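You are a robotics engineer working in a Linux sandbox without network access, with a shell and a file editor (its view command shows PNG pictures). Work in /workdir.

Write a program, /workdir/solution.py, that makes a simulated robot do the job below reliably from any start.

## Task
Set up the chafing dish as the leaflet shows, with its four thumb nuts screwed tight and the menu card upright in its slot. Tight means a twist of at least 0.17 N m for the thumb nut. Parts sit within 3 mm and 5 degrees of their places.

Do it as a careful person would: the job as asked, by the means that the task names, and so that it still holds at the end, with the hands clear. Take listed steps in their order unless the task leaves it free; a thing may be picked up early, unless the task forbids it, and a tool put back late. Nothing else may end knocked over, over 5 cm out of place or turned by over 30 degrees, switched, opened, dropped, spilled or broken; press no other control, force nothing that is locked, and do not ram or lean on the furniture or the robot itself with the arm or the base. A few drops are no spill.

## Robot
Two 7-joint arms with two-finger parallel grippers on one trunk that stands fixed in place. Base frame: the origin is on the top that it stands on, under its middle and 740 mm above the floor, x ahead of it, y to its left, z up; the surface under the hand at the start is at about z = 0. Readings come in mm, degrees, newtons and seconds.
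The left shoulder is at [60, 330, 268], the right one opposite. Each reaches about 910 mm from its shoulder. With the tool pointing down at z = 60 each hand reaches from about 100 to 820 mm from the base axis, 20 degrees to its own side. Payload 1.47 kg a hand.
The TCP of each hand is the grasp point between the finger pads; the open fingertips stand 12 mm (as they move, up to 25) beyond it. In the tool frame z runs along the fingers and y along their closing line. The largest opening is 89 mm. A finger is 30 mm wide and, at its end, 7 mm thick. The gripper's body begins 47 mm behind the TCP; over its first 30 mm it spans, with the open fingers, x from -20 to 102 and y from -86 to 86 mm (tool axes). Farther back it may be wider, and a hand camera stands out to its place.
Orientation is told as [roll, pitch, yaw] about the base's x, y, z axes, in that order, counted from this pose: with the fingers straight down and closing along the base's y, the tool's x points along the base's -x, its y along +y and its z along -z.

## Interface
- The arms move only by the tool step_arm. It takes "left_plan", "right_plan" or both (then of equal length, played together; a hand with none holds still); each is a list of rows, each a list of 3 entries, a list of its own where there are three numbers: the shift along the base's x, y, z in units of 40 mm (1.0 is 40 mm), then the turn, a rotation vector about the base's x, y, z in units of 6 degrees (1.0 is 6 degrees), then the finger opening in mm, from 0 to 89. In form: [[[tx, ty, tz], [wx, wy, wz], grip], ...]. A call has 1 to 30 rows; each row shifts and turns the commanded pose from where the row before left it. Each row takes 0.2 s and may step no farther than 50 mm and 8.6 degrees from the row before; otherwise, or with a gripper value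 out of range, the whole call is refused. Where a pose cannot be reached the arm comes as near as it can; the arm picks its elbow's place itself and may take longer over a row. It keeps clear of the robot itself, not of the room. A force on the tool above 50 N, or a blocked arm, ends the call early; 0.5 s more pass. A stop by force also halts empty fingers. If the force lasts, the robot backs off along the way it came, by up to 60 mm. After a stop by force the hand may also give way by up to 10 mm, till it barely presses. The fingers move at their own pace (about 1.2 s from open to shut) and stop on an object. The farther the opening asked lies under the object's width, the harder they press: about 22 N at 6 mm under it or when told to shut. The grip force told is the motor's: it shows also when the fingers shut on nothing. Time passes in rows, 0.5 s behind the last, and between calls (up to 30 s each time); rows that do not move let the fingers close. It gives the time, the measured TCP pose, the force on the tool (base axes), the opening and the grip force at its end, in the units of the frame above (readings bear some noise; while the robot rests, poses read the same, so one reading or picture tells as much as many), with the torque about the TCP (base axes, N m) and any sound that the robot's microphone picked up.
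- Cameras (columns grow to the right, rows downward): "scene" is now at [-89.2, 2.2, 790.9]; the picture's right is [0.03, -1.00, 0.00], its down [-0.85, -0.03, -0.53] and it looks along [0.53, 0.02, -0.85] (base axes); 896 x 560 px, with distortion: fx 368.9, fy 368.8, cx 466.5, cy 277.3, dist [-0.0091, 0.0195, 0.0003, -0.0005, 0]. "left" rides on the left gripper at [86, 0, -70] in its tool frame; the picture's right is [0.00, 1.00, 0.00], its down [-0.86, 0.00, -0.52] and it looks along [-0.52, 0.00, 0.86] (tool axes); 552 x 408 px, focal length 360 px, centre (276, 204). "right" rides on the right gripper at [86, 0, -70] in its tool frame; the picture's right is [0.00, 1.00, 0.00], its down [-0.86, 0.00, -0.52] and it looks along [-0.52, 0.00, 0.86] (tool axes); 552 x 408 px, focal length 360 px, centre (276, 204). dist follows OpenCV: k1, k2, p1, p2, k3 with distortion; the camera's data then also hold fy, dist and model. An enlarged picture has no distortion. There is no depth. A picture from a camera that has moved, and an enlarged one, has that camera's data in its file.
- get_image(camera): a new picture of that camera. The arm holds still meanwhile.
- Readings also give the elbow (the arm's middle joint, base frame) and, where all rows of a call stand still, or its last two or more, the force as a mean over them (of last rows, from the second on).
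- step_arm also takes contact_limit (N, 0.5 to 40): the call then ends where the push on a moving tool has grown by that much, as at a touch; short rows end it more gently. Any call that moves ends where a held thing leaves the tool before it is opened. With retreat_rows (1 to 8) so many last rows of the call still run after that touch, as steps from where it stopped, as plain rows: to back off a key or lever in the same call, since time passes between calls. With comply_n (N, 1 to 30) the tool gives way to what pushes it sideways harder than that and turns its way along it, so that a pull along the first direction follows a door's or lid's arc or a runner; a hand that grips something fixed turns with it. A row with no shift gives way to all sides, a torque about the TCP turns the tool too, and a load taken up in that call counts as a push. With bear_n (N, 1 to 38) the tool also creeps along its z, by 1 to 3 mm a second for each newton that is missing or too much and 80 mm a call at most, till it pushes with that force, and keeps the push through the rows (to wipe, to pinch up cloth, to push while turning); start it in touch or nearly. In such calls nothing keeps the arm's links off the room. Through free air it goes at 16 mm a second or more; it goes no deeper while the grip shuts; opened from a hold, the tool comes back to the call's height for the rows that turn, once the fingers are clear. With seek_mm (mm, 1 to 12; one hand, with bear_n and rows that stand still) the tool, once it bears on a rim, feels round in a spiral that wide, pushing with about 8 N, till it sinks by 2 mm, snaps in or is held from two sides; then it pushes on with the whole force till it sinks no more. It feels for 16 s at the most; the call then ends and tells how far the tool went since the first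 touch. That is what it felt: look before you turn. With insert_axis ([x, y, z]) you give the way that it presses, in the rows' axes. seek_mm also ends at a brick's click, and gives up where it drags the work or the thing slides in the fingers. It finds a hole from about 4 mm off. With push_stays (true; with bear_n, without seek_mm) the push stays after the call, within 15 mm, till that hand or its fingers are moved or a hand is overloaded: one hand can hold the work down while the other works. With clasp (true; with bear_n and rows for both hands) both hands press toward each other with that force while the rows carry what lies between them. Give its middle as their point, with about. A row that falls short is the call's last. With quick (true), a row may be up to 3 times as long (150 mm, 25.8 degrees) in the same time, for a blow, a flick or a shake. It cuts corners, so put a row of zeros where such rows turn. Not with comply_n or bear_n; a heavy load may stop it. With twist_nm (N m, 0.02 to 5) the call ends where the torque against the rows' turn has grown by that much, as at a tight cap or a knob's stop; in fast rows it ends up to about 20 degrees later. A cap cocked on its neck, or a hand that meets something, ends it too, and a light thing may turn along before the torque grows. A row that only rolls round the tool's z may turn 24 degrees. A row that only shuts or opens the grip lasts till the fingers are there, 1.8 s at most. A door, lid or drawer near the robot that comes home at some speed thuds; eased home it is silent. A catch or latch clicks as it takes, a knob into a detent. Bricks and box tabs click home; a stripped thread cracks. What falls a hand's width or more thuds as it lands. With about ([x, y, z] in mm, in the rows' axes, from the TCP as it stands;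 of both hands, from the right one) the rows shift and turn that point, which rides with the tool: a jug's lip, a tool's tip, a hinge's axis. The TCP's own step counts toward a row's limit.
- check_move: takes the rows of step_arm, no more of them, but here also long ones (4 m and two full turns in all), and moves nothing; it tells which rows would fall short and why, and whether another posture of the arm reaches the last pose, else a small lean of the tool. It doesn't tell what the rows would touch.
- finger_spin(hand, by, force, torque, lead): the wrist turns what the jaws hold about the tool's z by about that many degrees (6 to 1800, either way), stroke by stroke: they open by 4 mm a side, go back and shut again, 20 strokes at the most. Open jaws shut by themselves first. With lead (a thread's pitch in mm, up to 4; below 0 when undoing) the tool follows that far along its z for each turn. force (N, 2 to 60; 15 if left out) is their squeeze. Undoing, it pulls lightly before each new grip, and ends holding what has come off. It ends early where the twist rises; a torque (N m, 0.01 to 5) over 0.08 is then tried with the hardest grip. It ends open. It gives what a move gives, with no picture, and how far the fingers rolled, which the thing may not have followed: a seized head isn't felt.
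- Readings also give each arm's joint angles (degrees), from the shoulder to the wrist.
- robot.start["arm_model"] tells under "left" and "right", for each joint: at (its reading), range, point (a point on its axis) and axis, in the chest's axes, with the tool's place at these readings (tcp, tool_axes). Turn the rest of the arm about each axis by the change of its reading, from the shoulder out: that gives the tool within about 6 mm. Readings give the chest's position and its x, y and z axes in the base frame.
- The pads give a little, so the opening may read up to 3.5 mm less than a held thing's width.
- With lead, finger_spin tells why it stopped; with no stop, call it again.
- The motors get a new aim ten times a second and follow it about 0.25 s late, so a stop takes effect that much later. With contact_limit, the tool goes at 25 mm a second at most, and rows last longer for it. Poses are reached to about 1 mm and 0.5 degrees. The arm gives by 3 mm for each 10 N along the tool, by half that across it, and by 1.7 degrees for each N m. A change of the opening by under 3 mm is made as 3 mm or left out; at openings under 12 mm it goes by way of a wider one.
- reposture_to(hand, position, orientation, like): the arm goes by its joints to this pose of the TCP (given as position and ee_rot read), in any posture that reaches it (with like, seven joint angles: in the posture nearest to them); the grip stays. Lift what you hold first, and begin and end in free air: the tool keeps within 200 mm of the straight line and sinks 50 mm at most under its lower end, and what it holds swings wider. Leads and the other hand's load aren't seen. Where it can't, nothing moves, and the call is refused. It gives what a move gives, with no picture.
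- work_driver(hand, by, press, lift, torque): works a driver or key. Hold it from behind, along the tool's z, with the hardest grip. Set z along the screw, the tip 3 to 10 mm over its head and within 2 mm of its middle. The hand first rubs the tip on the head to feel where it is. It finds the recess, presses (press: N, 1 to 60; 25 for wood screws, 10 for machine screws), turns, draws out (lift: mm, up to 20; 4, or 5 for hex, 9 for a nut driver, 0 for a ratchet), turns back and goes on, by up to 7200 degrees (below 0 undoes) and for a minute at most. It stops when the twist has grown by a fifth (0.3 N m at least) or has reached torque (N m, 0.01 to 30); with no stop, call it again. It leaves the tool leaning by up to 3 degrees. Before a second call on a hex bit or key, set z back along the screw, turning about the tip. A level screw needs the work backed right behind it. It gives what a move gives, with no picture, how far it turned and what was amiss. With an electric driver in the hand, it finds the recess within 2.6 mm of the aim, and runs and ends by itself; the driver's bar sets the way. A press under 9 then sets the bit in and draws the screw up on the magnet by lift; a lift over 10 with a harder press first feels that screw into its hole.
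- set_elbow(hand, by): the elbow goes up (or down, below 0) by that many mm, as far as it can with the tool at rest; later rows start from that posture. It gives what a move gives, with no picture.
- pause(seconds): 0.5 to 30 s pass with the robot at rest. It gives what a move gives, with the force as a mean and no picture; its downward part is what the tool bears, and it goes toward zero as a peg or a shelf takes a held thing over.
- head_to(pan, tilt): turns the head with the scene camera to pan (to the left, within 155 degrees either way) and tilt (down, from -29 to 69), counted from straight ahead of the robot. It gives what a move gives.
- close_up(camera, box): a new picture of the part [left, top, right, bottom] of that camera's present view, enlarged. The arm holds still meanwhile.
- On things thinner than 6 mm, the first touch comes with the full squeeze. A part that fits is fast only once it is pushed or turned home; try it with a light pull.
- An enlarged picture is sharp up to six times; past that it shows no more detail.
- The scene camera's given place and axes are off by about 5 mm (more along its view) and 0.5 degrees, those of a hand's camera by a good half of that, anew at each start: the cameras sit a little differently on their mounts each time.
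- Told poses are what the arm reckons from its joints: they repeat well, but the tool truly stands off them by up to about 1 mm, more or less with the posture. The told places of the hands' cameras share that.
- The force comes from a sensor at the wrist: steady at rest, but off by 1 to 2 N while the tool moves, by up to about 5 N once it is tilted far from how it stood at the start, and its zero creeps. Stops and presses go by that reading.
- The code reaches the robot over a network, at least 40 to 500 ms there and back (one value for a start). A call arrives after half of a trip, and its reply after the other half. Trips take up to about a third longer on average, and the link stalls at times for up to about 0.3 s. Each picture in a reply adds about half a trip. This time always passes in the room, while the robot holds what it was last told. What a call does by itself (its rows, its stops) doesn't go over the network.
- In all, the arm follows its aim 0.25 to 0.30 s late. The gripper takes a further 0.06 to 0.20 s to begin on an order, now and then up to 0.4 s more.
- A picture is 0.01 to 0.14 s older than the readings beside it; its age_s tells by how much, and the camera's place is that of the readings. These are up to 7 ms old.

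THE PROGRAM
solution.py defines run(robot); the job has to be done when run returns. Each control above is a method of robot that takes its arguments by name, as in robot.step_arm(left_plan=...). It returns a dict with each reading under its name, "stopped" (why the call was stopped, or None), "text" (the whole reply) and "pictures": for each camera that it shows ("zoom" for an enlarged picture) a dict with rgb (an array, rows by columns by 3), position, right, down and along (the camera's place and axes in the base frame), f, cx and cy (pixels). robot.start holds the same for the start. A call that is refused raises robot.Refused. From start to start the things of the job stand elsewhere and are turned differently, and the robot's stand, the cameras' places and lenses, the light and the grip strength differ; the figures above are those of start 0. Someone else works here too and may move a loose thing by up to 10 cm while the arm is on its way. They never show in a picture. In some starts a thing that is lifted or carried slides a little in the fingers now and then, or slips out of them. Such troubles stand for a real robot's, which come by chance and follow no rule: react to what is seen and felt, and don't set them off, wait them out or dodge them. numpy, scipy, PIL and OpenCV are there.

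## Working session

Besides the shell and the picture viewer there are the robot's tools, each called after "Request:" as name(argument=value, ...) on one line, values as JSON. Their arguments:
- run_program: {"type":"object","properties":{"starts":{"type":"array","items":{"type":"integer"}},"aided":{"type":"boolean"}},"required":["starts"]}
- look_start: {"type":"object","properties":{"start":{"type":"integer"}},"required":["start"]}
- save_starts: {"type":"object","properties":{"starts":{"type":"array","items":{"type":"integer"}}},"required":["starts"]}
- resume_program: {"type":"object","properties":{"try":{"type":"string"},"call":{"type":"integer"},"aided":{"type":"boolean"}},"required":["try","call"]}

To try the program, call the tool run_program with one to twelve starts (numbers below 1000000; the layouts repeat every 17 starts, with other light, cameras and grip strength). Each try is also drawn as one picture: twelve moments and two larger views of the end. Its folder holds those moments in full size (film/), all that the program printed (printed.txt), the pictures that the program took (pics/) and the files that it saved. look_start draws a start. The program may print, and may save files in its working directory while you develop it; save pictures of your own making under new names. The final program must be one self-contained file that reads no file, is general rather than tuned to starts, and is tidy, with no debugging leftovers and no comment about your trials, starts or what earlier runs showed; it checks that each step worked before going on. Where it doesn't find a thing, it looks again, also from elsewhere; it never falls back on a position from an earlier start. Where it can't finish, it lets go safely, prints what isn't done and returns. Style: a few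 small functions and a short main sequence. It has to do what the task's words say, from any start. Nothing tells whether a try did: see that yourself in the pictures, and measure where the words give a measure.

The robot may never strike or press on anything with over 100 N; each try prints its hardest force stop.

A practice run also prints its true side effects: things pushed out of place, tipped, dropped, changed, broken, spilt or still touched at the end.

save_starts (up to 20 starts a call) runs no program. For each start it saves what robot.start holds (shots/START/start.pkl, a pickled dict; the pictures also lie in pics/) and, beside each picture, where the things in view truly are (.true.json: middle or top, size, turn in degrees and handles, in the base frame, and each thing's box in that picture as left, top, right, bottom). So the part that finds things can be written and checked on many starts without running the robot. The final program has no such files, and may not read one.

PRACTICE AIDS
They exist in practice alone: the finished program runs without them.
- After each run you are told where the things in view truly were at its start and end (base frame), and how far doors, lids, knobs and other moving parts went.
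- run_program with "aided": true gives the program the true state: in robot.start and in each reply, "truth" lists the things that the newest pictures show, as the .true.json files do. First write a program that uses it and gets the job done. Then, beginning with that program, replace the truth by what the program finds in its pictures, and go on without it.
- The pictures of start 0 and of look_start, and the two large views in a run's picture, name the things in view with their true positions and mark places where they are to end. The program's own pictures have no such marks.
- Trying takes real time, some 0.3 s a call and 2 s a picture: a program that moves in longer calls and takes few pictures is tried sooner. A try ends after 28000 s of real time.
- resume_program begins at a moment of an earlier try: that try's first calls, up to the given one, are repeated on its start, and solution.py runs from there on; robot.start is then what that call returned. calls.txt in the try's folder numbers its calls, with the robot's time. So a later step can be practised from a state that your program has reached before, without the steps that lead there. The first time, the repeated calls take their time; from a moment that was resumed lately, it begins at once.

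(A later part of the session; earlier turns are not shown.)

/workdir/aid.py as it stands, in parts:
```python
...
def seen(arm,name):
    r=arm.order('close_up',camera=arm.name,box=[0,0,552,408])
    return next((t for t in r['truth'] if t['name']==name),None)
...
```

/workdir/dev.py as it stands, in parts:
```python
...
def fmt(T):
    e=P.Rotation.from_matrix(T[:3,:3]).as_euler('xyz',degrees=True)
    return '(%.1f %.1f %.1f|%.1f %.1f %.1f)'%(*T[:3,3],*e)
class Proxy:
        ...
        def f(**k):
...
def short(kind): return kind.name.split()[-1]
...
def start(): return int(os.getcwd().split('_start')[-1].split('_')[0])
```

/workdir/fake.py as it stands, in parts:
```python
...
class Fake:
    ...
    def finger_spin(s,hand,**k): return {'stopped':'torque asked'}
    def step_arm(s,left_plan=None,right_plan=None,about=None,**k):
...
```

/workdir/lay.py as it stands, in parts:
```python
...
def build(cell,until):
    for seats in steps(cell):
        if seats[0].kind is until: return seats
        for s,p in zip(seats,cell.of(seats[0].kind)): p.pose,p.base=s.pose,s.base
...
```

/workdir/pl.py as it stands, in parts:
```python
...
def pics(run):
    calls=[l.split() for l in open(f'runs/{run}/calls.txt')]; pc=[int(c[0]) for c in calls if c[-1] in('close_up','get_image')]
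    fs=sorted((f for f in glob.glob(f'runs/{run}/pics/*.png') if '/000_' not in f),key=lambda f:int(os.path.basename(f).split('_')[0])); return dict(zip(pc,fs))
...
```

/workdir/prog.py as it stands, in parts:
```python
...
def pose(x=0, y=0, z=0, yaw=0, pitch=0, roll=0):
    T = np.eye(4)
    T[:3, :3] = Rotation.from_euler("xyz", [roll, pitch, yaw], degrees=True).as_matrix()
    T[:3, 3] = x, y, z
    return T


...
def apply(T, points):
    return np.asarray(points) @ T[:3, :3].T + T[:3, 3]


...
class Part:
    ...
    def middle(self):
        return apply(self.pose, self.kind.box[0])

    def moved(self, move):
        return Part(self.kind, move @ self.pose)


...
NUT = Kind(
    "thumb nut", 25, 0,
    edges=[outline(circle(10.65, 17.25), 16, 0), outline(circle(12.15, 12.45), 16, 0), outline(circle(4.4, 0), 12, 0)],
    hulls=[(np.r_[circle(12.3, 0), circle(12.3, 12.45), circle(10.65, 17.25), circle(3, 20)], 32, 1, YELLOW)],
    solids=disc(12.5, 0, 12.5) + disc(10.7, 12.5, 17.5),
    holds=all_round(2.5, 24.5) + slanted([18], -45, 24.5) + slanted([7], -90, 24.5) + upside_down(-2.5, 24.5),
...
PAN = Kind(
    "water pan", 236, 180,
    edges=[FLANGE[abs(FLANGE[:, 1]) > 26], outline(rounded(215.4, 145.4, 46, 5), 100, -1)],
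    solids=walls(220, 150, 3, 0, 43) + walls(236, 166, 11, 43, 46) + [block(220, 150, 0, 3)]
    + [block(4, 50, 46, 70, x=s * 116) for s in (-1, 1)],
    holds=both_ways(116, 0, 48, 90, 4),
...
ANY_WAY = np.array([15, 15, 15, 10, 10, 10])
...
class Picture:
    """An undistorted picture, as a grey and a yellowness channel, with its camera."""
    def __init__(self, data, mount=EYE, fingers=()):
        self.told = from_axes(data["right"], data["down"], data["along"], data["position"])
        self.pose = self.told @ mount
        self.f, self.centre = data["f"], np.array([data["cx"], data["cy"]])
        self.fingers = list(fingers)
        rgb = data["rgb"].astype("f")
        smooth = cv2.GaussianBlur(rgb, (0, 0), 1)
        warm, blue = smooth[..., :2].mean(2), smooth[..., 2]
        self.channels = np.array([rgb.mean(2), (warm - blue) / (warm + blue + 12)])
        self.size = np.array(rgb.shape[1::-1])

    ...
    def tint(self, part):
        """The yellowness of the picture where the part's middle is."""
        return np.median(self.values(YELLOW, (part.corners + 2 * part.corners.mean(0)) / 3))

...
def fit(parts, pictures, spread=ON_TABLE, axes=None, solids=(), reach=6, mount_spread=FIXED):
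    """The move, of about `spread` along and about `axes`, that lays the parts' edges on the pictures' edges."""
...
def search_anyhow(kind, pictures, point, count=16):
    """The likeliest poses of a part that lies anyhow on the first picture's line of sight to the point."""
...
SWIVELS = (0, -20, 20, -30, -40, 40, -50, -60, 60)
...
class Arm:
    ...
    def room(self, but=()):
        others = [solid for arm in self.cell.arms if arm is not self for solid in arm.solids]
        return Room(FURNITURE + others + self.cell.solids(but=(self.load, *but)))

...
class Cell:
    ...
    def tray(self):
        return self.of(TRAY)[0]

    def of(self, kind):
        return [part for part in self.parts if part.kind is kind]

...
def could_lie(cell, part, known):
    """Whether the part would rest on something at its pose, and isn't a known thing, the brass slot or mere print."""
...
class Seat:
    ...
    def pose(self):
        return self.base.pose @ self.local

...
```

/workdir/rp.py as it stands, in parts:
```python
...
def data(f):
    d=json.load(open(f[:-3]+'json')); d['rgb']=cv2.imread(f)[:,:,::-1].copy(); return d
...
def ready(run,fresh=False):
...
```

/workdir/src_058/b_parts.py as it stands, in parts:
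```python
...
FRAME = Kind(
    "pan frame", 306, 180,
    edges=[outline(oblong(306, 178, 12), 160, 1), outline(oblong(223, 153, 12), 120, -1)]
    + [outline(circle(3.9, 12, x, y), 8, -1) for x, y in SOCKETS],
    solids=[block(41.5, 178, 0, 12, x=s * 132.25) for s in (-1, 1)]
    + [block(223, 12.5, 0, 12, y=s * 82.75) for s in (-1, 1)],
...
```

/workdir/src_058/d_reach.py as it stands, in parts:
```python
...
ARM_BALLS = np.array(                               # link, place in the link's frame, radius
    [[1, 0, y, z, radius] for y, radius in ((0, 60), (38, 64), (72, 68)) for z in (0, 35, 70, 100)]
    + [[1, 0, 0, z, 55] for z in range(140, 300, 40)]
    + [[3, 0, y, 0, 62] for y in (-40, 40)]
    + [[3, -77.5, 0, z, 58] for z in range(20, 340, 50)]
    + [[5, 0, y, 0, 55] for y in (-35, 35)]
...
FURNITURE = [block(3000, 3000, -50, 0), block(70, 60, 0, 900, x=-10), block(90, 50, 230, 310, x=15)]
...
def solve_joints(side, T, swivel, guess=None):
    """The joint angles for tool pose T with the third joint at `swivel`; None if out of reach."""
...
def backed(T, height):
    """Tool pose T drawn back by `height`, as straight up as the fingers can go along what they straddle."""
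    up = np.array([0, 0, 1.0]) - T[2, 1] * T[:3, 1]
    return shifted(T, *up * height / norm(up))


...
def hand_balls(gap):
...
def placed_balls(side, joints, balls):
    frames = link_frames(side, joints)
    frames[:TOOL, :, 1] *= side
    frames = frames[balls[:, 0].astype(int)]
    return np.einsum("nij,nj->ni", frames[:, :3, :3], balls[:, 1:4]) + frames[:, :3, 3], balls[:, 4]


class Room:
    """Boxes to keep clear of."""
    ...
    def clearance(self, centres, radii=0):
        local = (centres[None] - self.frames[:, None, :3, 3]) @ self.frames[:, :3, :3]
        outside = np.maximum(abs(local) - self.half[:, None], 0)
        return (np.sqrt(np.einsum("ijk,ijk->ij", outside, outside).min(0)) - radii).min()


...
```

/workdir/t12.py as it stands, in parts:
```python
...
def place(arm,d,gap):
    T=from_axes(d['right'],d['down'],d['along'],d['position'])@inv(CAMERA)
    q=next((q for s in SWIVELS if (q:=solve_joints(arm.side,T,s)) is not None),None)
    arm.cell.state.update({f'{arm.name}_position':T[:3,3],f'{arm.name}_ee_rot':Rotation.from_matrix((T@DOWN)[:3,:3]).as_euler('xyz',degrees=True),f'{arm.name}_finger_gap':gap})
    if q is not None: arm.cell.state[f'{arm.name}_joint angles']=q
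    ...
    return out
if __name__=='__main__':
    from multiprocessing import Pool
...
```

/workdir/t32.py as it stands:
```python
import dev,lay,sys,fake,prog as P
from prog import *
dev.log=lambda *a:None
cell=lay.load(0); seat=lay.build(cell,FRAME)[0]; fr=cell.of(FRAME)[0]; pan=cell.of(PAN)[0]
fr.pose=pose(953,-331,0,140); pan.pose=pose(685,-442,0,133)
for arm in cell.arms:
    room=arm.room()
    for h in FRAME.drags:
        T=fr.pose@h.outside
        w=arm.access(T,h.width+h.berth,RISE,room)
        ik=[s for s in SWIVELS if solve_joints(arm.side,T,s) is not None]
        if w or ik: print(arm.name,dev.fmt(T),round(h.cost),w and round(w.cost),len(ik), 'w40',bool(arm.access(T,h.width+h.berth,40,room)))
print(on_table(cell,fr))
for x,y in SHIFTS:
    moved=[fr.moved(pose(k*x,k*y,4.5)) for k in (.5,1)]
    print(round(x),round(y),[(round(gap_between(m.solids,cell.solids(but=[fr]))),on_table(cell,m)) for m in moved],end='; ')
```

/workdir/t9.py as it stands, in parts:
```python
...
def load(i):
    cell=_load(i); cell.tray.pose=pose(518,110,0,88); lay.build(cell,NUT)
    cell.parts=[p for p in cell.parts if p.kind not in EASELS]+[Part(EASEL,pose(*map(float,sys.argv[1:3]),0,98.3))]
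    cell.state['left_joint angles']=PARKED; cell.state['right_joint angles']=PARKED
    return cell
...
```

```bash
cd /workdir && export OMP_NUM_THREADS=1 && N=3 H=330 python pp.py 058_start319 m 368 370 371 391 392 395 398 400 406 && cp v/a.png v/b.png && N=3 H=330 python pp.py 058_start324 m 509 519 520 521 523 525 528 531 533; cat >> t32.py <<'E'
print()
arm=cell.arms[1]; room=arm.room()
for h in FRAME.drags:
    T=fr.pose@h.outside
    if solve_joints(arm.side,T,0) is None: continue
    hand=hand_balls(h.width+h.berth); r=[]
    for s in SWIVELS:
        low=solve_joints(arm.side,T,s)
        r.append((round(room.clearance(*placed_balls(arm.side,low,ARM_BALLS))),''.join('y' if solve_joints(arm.side,backed(T,z),s,low) is not None else 'n' for z in (40,100))))
    low=solve_joints(arm.side,T,0)
    print(dev.fmt(T),round(room.clearance(apply(T,hand[:,1:4]),hand[:,4]),1),r[:5],low.round(),[(dev.short(p.kind),round(c)) for p in cell.parts if (c:=Room(p.solids).clearance(*placed_balls(arm.side,low,ARM_BALLS)))<10],round(Room(FURNITURE).clearance(*placed_balls(arm.side,low,ARM_BALLS))))
E
timeout 200 python t32.py | tail -18; grep -n "def both_ways" -B22 -A12 src/b_parts.py; grep -n "ARM_BALLS =" -A8 src/d_reach.py
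```

```text
(848.4 -249.9 31.0|180.0 -36.0 50.0) 6.0 [(-23, 'yy'), (-24, 'yy'), (-28, 'yy'), (-25, 'yy'), (-25, 'yy')] [  0.  69.   0.  50.  41.  43. -76.] [('leaflet', -23)] 46
(847.5 -251.0 30.0|180.0 -48.0 50.0) 5.8 [(-19, 'yy'), (-20, 'yy'), (-28, 'yy'), (-20, 'yy'), (-22, 'yy')] [ -1.  67.   0.  58.  64.  40. -97.] [('leaflet', -19)] 46
(847.5 -251.0 30.0|180.0 48.0 -130.0) -5.2 [(-19, 'yy'), (-20, 'yy'), (-28, 'yy'), (-20, 'yy'), (-22, 'yy')] [-1. 67.  0. 58. 64. 40. 83.] [('leaflet', -19)] 46
(848.4 -249.9 31.0|-180.0 36.0 -130.0) 6.0 [(-23, 'yy'), (-24, 'yy'), (-28, 'yy'), (-25, 'yy'), (-25, 'yy')] [  0.  69.   0.  50.  41.  43. 104.] [('leaflet', -23)] 46
(866.8 -228.0 30.0|180.0 -48.0 50.0) 5.8 [(-30, 'yy'), (-31, 'yy'), (-33, 'yy'), (-31, 'yy'), (-30, 'yy')] [  1.  73.   0.  47.  59.  41. -90.] [('leaflet', -30)] 46
(866.8 -228.0 30.0|180.0 48.0 -130.0) -17.0 [(-30, 'yy'), (-31, 'yy'), (-33, 'yy'), (-31, 'yy'), (-30, 'yy')] [ 1. 73.  0. 47. 59. 41. 90.] [('leaflet', -30)] 46
(830.1 -271.7 30.8|180.0 -24.0 50.0) 6.0 [(-22, 'yy'), (-23, 'yy'), (-27, 'yy'), (-24, 'yy'), (-25, 'yy')] [  0.  69.   0.  48.  24.  50. -63.] [('leaflet', -22)] 46
(829.1 -272.9 31.0|180.0 -36.0 50.0) 6.0 [(-12, 'yy'), (-14, 'yy'), (-25, 'yy'), (-15, 'yy'), (-17, 'yy')] [ -1.  63.   0.  61.  45.  41. -82.] [('leaflet', -12)] 46
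(828.2 -273.9 30.0|180.0 -48.0 50.0) 5.8 [(-12, 'yy'), (-13, 'yy'), (-25, 'yy'), (-13, 'yy'), (-15, 'yy')] [  -3.   62.    0.   66.   67.   40. -103.] [('leaflet', -12)] 46
(828.2 -273.9 30.0|180.0 48.0 -130.0) -5.2 [(-12, 'yy'), (-13, 'yy'), (-25, 'yy'), (-13, 'yy'), (-15, 'yy')] [-3. 62.  0. 66. 67. 40. 77.] [('leaflet', -12)] 46
(829.1 -272.9 31.0|-180.0 36.0 -130.0) -0.2 [(-12, 'yy'), (-14, 'yy'), (-25, 'yy'), (-15, 'yy'), (-17, 'yy')] [-1. 63.  0. 61. 45. 41. 98.] [('leaflet', -12)] 46
(830.1 -271.7 30.8|180.0 24.0 -130.0) 6.0 [(-22, 'yy'), (-23, 'yy'), (-27, 'yy'), (-24, 'yy'), (-25, 'yy')] [  0.  69.   0.  48.  24.  50. 117.] [('leaflet', -22)] 46
(810.8 -294.7 30.8|180.0 -24.0 50.0) 4.5 [(-11, 'yy'), (-12, 'yy'), (-24, 'yy'), (-13, 'yy'), (-15, 'yy')] [ -2.  62.   0.  60.  26.  46. -68.] [('leaflet', -11)] 46
(809.8 -295.9 31.0|180.0 -36.0 50.0) 5.7 [(-8, 'yy'), (-7, 'yy'), (-22, 'yy'), (-8, 'yy'), (-10, 'yy')] [ -3.  59.   0.  69.  48.  39. -87.] [('leaflet', -8)] 46
(809.0 -296.9 30.0|180.0 -48.0 50.0) 1.5 [(-10, 'yy'), (-6, 'yy'), (-23, 'yy'), (-8, 'yy'), (-10, 'yy')] [  -5.   58.    0.   72.   69.   40. -107.] [('leaflet', -10)] 46
(809.0 -296.9 30.0|180.0 48.0 -130.0) -23.7 [(-10, 'yy'), (-6, 'yy'), (-23, 'yy'), (-8, 'yy'), (-10, 'yy')] [-5. 58.  0. 72. 69. 40. 73.] [('leaflet', -10)] 46
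(809.8 -295.9 31.0|-180.0 36.0 -130.0) -25.0 [(-8, 'yy'), (-7, 'yy'), (-22, 'yy'), (-8, 'yy'), (-10, 'yy')] [-3. 59.  0. 69. 48. 39. 93.] [('leaflet', -8)] 46
(810.8 -294.7 30.8|180.0 24.0 -130.0) -3.1 [(-11, 'yy'), (-12, 'yy'), (-24, 'yy'), (-13, 'yy'), (-15, 'yy')] [ -2.  62.   0.  60.  26.  46. 112.] [('leaflet', -11)] 46
135-    return np.sqrt(55 ** 2 - (gap / 2 - 9) ** 2) - 30
136-
137-
138-def pad_reach(tilt):
139-    """How far a tilted pad reaches under its middle."""
140-    return 15 * (abs(np.cos(np.radians(tilt))) + abs(np.sin(np.radians(tilt))))
141-
142-
143-def hold_at(pads, width, cost):
144-    return Hold(pads @ DOWN @ pose(z=15 - fingertip(width)), width, cost)
145-
146-
147-def from_above(x, y, low, yaw, width, cost=0):
148-    """Holds at several tilts, in which the fingers reach down to the level `low`."""
149-    return [hold_at(pose(x, y, low + pad_reach(tilt), yaw, tilt), width, cost + 0.8 * abs(tilt))
150-            for tilt in range(-48, 49, 12)]
151-
152-
153-def all_round(low, width, step=15, cost=0):
154-    return [hold for yaw in range(0, 360, step) for hold in from_above(0, 0, low, yaw, width, cost)]
155-
156-
157:def both_ways(x, y, low, yaw, width, cost=0):
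158-    return [hold for s, flip in product((-1, 1), (0, 180))
159-            for hold in from_above(s * x, s * y, low, yaw + flip, width, cost)]
160-
161-
162-def slanted(levels, tilt, width):
163-    """Holds that keep the fingers off the table when the part lies on its +x side."""
164-    return [hold_at(pose(min(0, width / 2 - 1 - pad_reach(tilt)), 0, z, 0, tilt + more) @ pose(yaw=flip), width,
165-                    45 + 4 * i + abs(more) / 2)
166-            for i, z in enumerate(levels) for more in (0, -8, 8) for flip in (0, 180)]
167-
168-
169-def varied(holds, move=EYE, cost=0, berth=14):
8:ARM_BALLS = np.array(                               # link, place in the link's frame, radius
9-    [[1, 0, y, z, radius] for y, radius in ((0, 60), (38, 64), (72, 68)) for z in (0, 35, 70, 100)]
10-    + [[1, 0, 0, z, 55] for z in range(140, 300, 40)]
11-    + [[3, 0, y, 0, 62] for y in (-40, 40)]
12-    + [[3, -77.5, 0, z, 58] for z in range(20, 340, 50)]
13-    + [[5, 0, y, 0, 55] for y in (-35, 35)]
14-    + [[5, -76, 0, z, 55] for z in (0, 45, 90)])
15-FURNITURE = [block(3000, 3000, -50, 0), block(70, 60, 0, 900, x=-10), block(90, 50, 230, 310, x=15)]
16-FURNITURE += [block(120, 120, 0, 155, 60, 330 * side) for side in (-1, 1)]
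```

View /workdir/v/b.png

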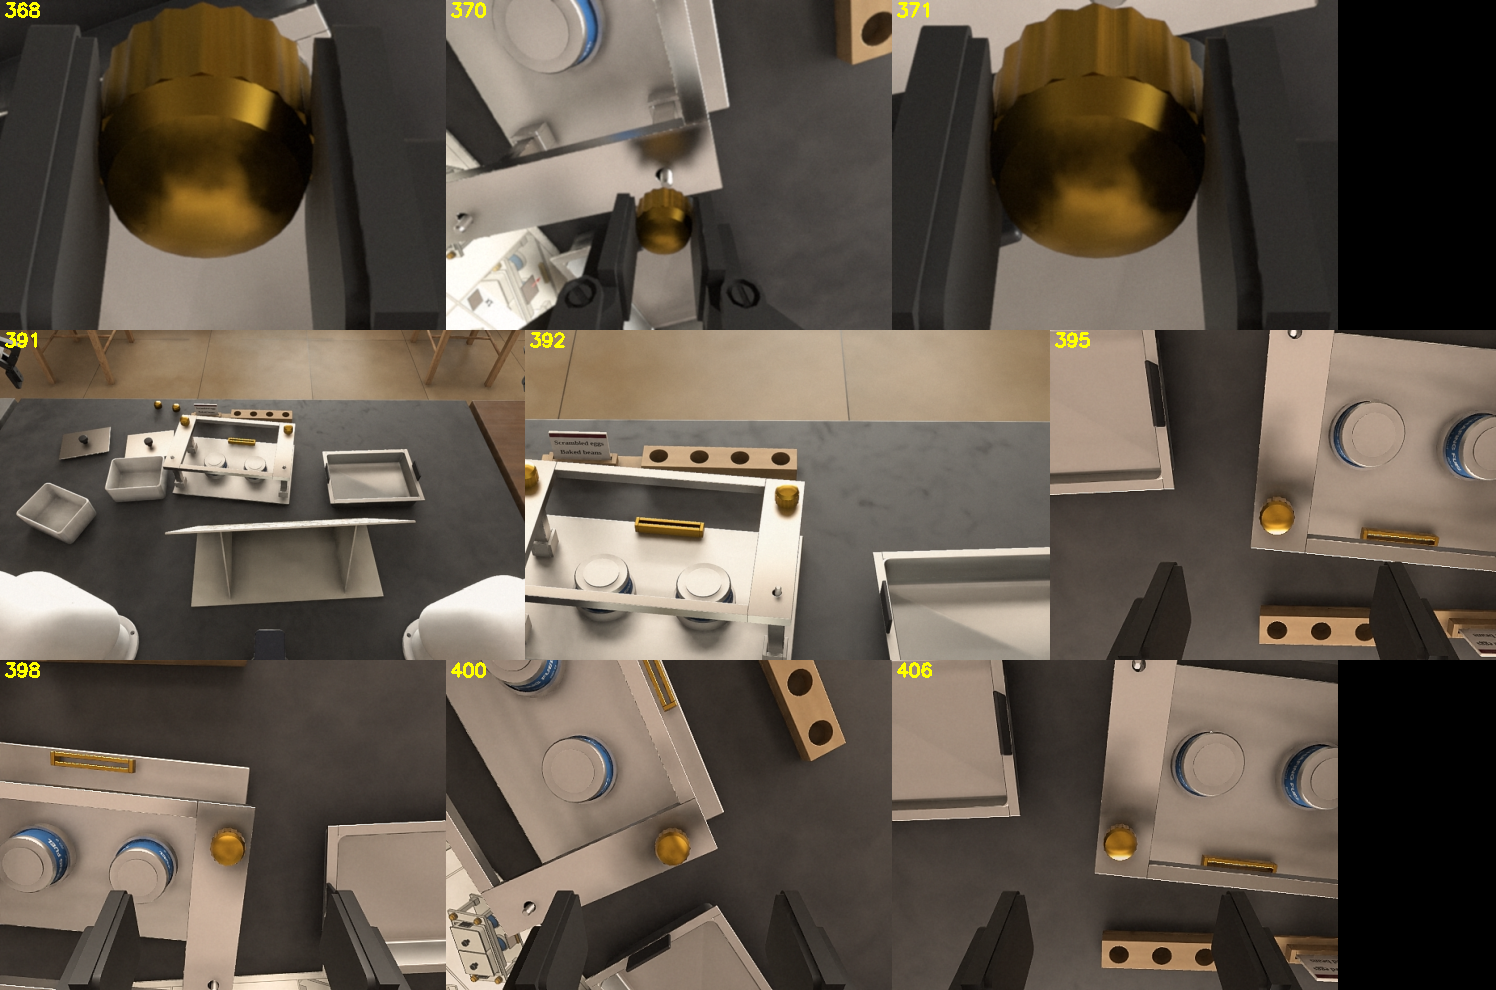

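View /workdir/v/a.png

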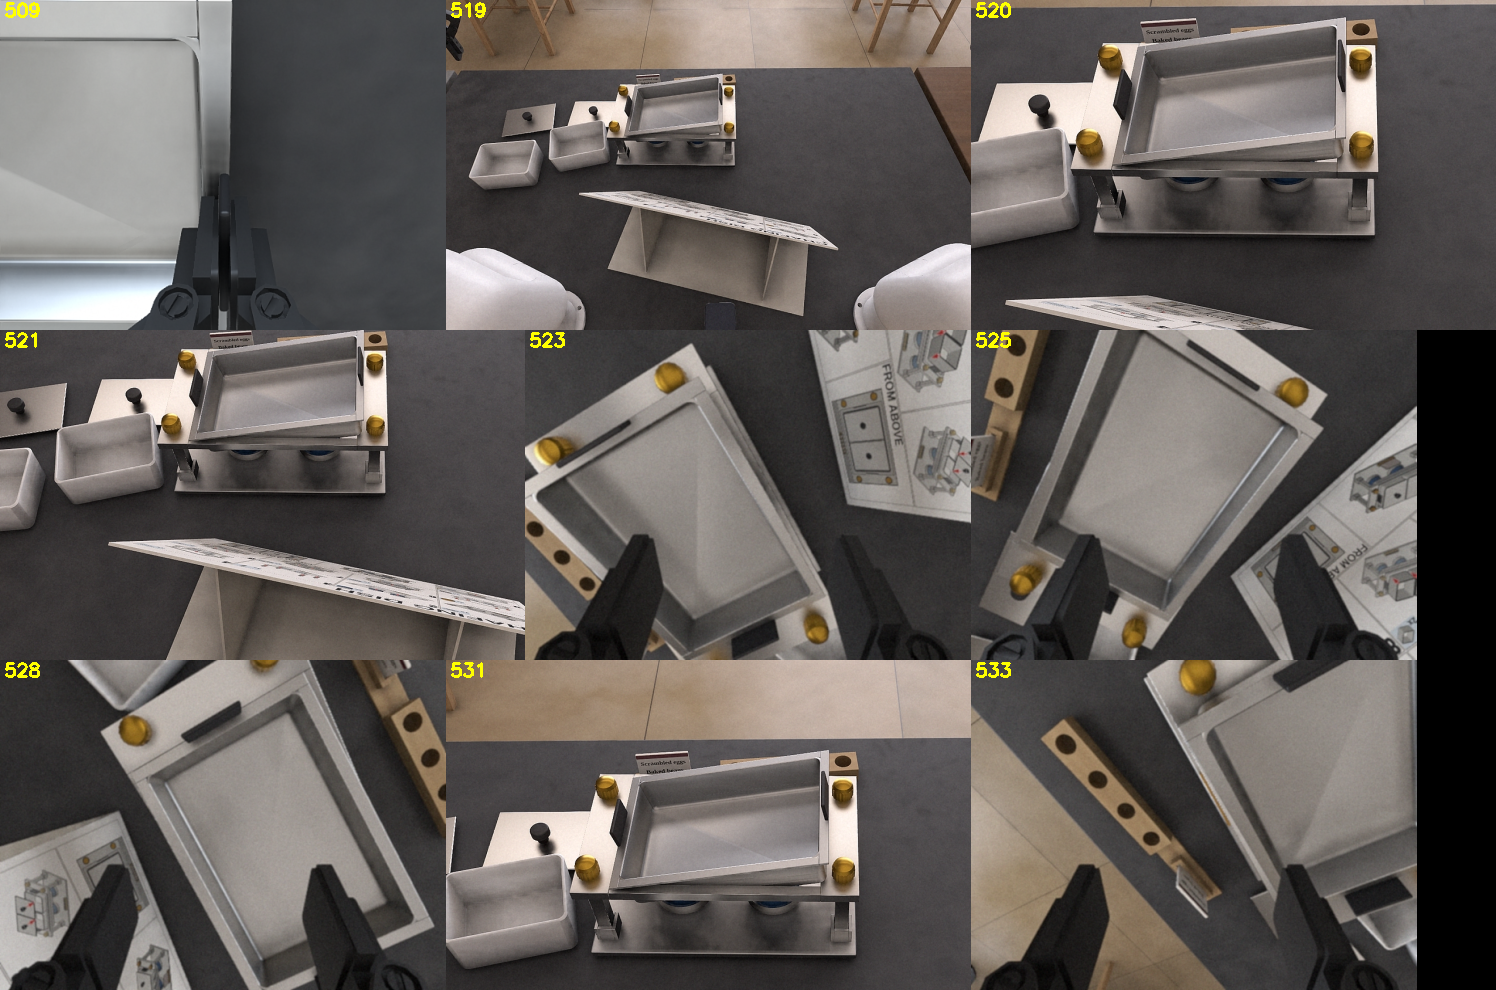

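```bash
cd /workdir && export OMP_NUM_THREADS=1 && cat rp2.out; cat > solution.py <<'E'
def run(robot):
    print(robot.start["stopped"], "|", robot.start["text"])
    for t in (0.27, 0.2):
        r = robot.finger_spin(hand="right", by=1080, force=15, torque=t, lead=1)
        print(t, r["stopped"], "|", r["right_position"], r["right_ee_rot"], r["right_joint angles"], r["right_force"], r["time"])
    r = robot.step_arm(right_plan=[[[0, 0, 0], [0, 0, 1], float(r["right_finger_gap"])]] * 5)
    r = robot.finger_spin(hand="right", by=1080, force=15, torque=0.27, lead=1)
    print(r["stopped"], "|", r["right_position"], r["right_ee_rot"], r["right_joint angles"], r["right_force"], r["time"])
E
cat > t33.py <<'E'
import rp,dev,pl,lay,sys,prog as P
from prog import *
from t12 import place
dev.log=lambda *a:None
def setup(run,k,T,until):
    c0=rp.ready(run); F=pl.pics(run); cell=lay.load(k%17); cell.mount,cell.head=c0.mount,c0.head; cell.tray.pose=T
    while len(cell.of(NUT))<4: cell.parts.append(Part(NUT,pose(700,400)))
    seats=lay.build(cell,until)
    for a,b in zip(cell.arms,c0.arms): a.mount=b.mount
    def pic(n,hand=1):
        d=rp.data(F[n]); arm=cell.arms[hand]
        if d['position'][2]>700: return Picture(d,cell.mount)
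        place(arm,d,70); return Picture(d,arm.mount,arm.fingers)
    return cell,seats,pic
def report(cell,part,starts,views):
    kind,solids=part.kind,cell.solids(but=[part]); out=[]
    for T in starts:
        s=Part(kind,T); r=fit([s],views,ANY_WAY,pose(*s.middle),solids,3+kind.span/40); seen=s.moved(r.move)
        room=Room(FURNITURE[:1]+solids)
        out.append((round(r.quality,2),r.count,dev.fmt(seen.pose),P.could_lie(cell,seen,part),[round(room.clearance(f[None,:3,3]),1) for f,_ in seen.solids],round(room.clearance(seen.middle[None]),1),[round(v.tint(seen),2) for v in views]))
    for o in sorted(out,reverse=True)[:5]: print(*o,flush=True)
if __name__=='__main__':
  if sys.argv[1]=='324':
    cell,seats,pic=setup('058_start324',324,pose(516,109,0,88.7),PAN); part=cell.of(PAN)[0]
    head,views=pic(521),[pic(n) for n in (523,525,528)]; point=np.array([515,102,139.])
    report(cell,part,search_anyhow(PAN,[head]+views,point),views)
  else:
    cell,seats,pic=setup('058_start319',319,pose(502,99,0,84),NUT); part=cell.of(NUT)[0]
    head,views=pic(392),[pic(n) for n in (395,398,400)]; point=np.array([548,-44,140.])
    report(cell,part,search_anyhow(NUT,[head]+views,point),views)
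E
(python t33.py 324 > a324.out 2>&1; python t33.py 319 > a319.out 2>&1) > /dev/null 2>&1 &
sleep 1
```

```text
058_start324 43 (555.8 109.2 0.0|0.0 0.0 88.4)
```

Request:
resume_program(try="058_start319", call=382)

```text
start 319: the program ran to its end; ended at 823 s after 4 calls; force stops 0; side effects: cd knob3 is still touched; picture: runs/059_start319/film.png
truly, at the start (base frame, mm): burner tray middle [551.0, 93.0, 17.0], turned 84.0 degrees; square leg middle [711.0, -41.0, 66.0], turned 89.0 degrees; square leg middle [713.0, 9.0, 66.0], turned 89.0 degrees; square leg middle [714.0, 59.0, 66.0], turned 89.0 degrees; square leg middle [715.0, 109.0, 66.0], turned 89.0 degrees; fuel can middle [733.0, 432.0, 21.0], turned 87.0 degrees; fuel can middle [728.0, 564.0, 21.0], turned 87.0 degrees; pan frame middle [675.0, -245.0, 6.0], turned 90.0 degrees; water pan middle [467.0, -260.0, 35.0], turned 93.0 degrees; food dish middle [458.0, 351.0, 32.0], turned -175.0 degrees; dish lid middle [597.0, 359.0, 16.0], turned -171.0 degrees; food dish middle [353.0, 524.0, 32.0], turned 157.0 degrees; dish lid middle [605.0, 551.0, 16.0], turned -166.0 degrees; menu card middle [718.0, 204.0, 33.0], turned 89.0 degrees; thumb nut middle [756.0, 310.0, 10.0], turned 96.0 degrees; thumb nut middle [769.0, 371.0, 10.0], turned 101.0 degrees
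truly, at the end (base frame, mm): burner tray middle [513.0, 98.0, 17.0], turned 84.0 degrees; square leg middle [456.0, 242.0, 73.0], turned 84.0 degrees; square leg middle [428.0, -31.0, 73.0], turned 84.0 degrees; square leg middle [576.0, 229.0, 73.0], turned 82.0 degrees; fuel can middle [508.0, 153.0, 33.0], turned 82.0 degrees; fuel can middle [496.0, 44.0, 33.0], turned 81.0 degrees; pan frame middle [503.0, 100.0, 118.0], turned 84.0 degrees; water pan middle [467.0, -260.0, 35.0], turned 93.0 degrees; food dish middle [458.0, 351.0, 32.0], turned -175.0 degrees; dish lid middle [597.0, 359.0, 16.0], turned -171.0 degrees; food dish middle [353.0, 524.0, 32.0], turned 157.0 degrees; dish lid middle [605.0, 551.0, 16.0], turned -166.0 degrees; menu card middle [718.0, 203.0, 33.0], turned 89.0 degrees; thumb nut middle [756.0, 310.0, 10.0], turned 96.0 degrees; thumb nut middle [769.0, 371.0, 10.0], turned 101.0 degrees; thumb nut middle [576.0, 229.0, 134.0], turned 93.0 degrees
the jaws are shut, and hold nothing | time: 813.9
left_position: [547.5, -41.3, 165.3]
left_ee_rot: [0.3, 0.2, -115.8]
left_force: [0.4, 0.2, 0.4]
left_mean force: [0.38, 0.03, 0.4]
left_wrist_torque: [-0.01, 0.06, 0.0]
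left_finger_gap: 0.0
left_finger_force: 22.7
left_joint angles: [41.3, 30.7, -5.1, 85.6, 2.6, 63.6, 99.9]
left_elbow: [208.9, 205.0, 493.0]
right_position: [441.1, -523.4, 369.7]
right_ee_rot: [-0.3, 1.6, 162.7]
right_force: [-0.3, 0.2, 0.3]
right_mean force: [-0.32, 0.21, 0.29]
right_wrist_torque: [-0.03, -0.06, -0.04]
right_finger_gap: 69.6
right_finger_force: 0.0
right_joint angles: [21.7, -15.1, -41.7, 105.3, -9.7, 84.5, -1.1]
right_elbow: [36.9, -377.1, 561.0]
chest position: [-0.0, 0.0, 268.1]
chest axes: [[1.0, 0.0, 0.0], [0.0, 1.0, 0.0], [0.0, 0.0, 1.0]]
head pan, tilt: [0.0, 52.0]
fingers rolled: 0.0
strokes: 0
stopped: the jaws are shut, and hold nothing
0.27 the jaws are shut, and hold nothing | [441.1, -523.4, 369.6] [-0.3, 1.6, 162.7] [21.7, -15.1, -41.7, 105.4, -9.7, 84.5, -1.1] [-0.3, 0.3, 0.3] 816.9
0.2 the jaws are shut, and hold nothing | [441.1, -523.4, 369.6] [-0.3, 1.6, 162.7] [21.7, -15.1, -41.7, 105.4, -9.7, 84.5, -1.1] [-0.4, 0.4, 0.2] 819.0
the jaws are shut, and hold nothing | [441.0, -523.2, 369.5] [-0.3, 1.6, -167.2] [25.5, -15.6, -45.2, 104.8, -9.9, 85.2, -30.7] [-0.4, 0.3, 0.4] 822.7
```

```bash
cd /workdir && cp solution_058.py solution.py; cat a324.out a319.out; sed -n 275,300p src/b_parts.py; cat runs/058_start323/printed.txt | head -3
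```

```text
0.48 568 (515.8 95.9 102.8|0.0 -12.0 -90.8) True [np.float64(17.6), np.float64(22.3), np.float64(3.1), np.float64(2.9), np.float64(5.3), np.float64(45.6), np.float64(22.3), np.float64(22.3), np.float64(54.3), np.float64(11.5), np.float64(59.6)] 77.6 [np.float32(0.03), np.float32(0.03), np.float32(0.03)]
0.36 527 (508.6 85.0 64.2|11.3 14.7 90.0) False [np.float64(0.0), np.float64(6.3), np.float64(42.0), np.float64(13.6), np.float64(10.9), np.float64(29.2), np.float64(20.3), np.float64(2.0), np.float64(14.1), np.float64(24.6), np.float64(23.8)] 47.0 [np.float32(0.03), np.float32(0.03), np.float32(0.03)]
0.36 511 (515.2 90.8 89.0|13.5 -12.5 -91.5) False [np.float64(32.5), np.float64(8.9), np.float64(19.3), np.float64(10.6), np.float64(11.7), np.float64(31.6), np.float64(0.0), np.float64(27.5), np.float64(39.6), np.float64(4.2), np.float64(45.2)] 68.0 [np.float32(0.03), np.float32(0.03), np.float32(0.03)]
0.31 545 (497.9 85.7 66.6|9.7 14.5 89.9) False [np.float64(0.0), np.float64(8.9), np.float64(41.1), np.float64(13.0), np.float64(13.3), np.float64(31.9), np.float64(18.7), np.float64(0.0), np.float64(16.6), np.float64(27.0), np.float64(20.9)] 49.6 [np.float32(0.03), np.float32(0.03), np.float32(0.03)]
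0.29 596 (505.1 101.4 77.5|3.3 2.5 87.8) True [np.float64(8.3), np.float64(20.4), np.float64(21.4), np.float64(8.8), np.float64(2.8), np.float64(5.1), np.float64(7.3), np.float64(2.4), np.float64(33.4), np.float64(16.4), np.float64(6.4)] 64.0 [np.float32(0.03), np.float32(0.03), np.float32(0.03)]
0.68 191 (548.8 -41.9 123.0|-4.4 -0.9 50.7) False [np.float64(0.0), np.float64(0.0), np.float64(0.0), np.float64(4.9), np.float64(4.9), np.float64(4.9)] 0.0 [np.float32(0.6), np.float32(0.6), np.float32(0.61)]
0.66 190 (549.0 -41.8 122.6|-4.9 2.2 101.9) False [np.float64(0.0), np.float64(0.0), np.float64(0.0), np.float64(4.6), np.float64(4.6), np.float64(4.6)] 0.0 [np.float32(0.6), np.float32(0.61), np.float32(0.61)]
0.65 191 (548.9 -41.5 123.0|-0.5 -4.3 -0.1) False [np.float64(0.0), np.float64(0.0), np.float64(0.0), np.float64(5.0), np.float64(5.0), np.float64(5.0)] 0.0 [np.float32(0.61), np.float32(0.6), np.float32(0.61)]
0.65 190 (549.1 -41.3 122.6|1.9 5.4 -153.9) False [np.float64(0.0), np.float64(0.0), np.float64(0.0), np.float64(4.5), np.float64(4.5), np.float64(4.5)] 0.0 [np.float32(0.61), np.float32(0.61), np.float32(0.61)]
0.65 190 (549.0 -41.0 122.5|4.7 3.2 -101.9) False [np.float64(0.0), np.float64(0.0), np.float64(0.0), np.float64(4.4), np.float64(4.4), np.float64(4.4)] 0.0 [np.float32(0.61), np.float32(0.61), np.float32(0.62)]
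    holds=varied(all_round(43, 4, 180) + all_round(46, 4, 180, 10) + all_round(49, 4, 180, 30), berth=30))
RACK = Kind(
    "rack", 320, 360,
    edges=[outline(oblong(190, 36, 25, x=-75), 60, 1), outline(oblong(130, 36, 5, x=85), 40, 1)],
    solids=[block(320, 36, 0, 5, x=-10), block(190, 36, 5, 25, x=-75), block(86, 18, 5, 17, x=95)],
    twins=[pose(-150, yaw=180)])
EASEL, TIPPED_EASEL = EASELS = [Kind(
    "leaflet", 426, 360,
    edges=[outline(apply(T @ BOARD, oblong(426, 304, 0)), 72, 1),
           outline(apply(T, oblong(426, 192, 3, y=96.5)), 48, 1)],
    solids=[block(426, 304, -3, 0, frame=T @ BOARD), block(426, 192, 0, 3, y=96.5, frame=T)],
    drags=[Hold(T @ BOARD @ pose(x, 142, -1.5, roll=90) @ pose(yaw=flip), 3, 0, 40)
           for x, flip in product(range(-170, 171, 85), (0, 180))],
    vague=6) for T in (pose(y=-96.5), pose(y=-132, roll=-98.9) @ pose(y=-193))]

IN_RACK = [Part(CARD, pose(95, 0, 5))] + [Part(LEG, pose(-50 * i, 0, 5)) for i in range(4)]
KIT = {TRAY: 1, RACK: 1, FRAME: 1, PAN: 1, DISH: 2, LID: 2, CAN: 2, NUT: 4}


Trying again: the pan frame is not where it should be
Trying again: no pan frame can be brought to its place
Trying again: no pan frame can be brought to its place
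```

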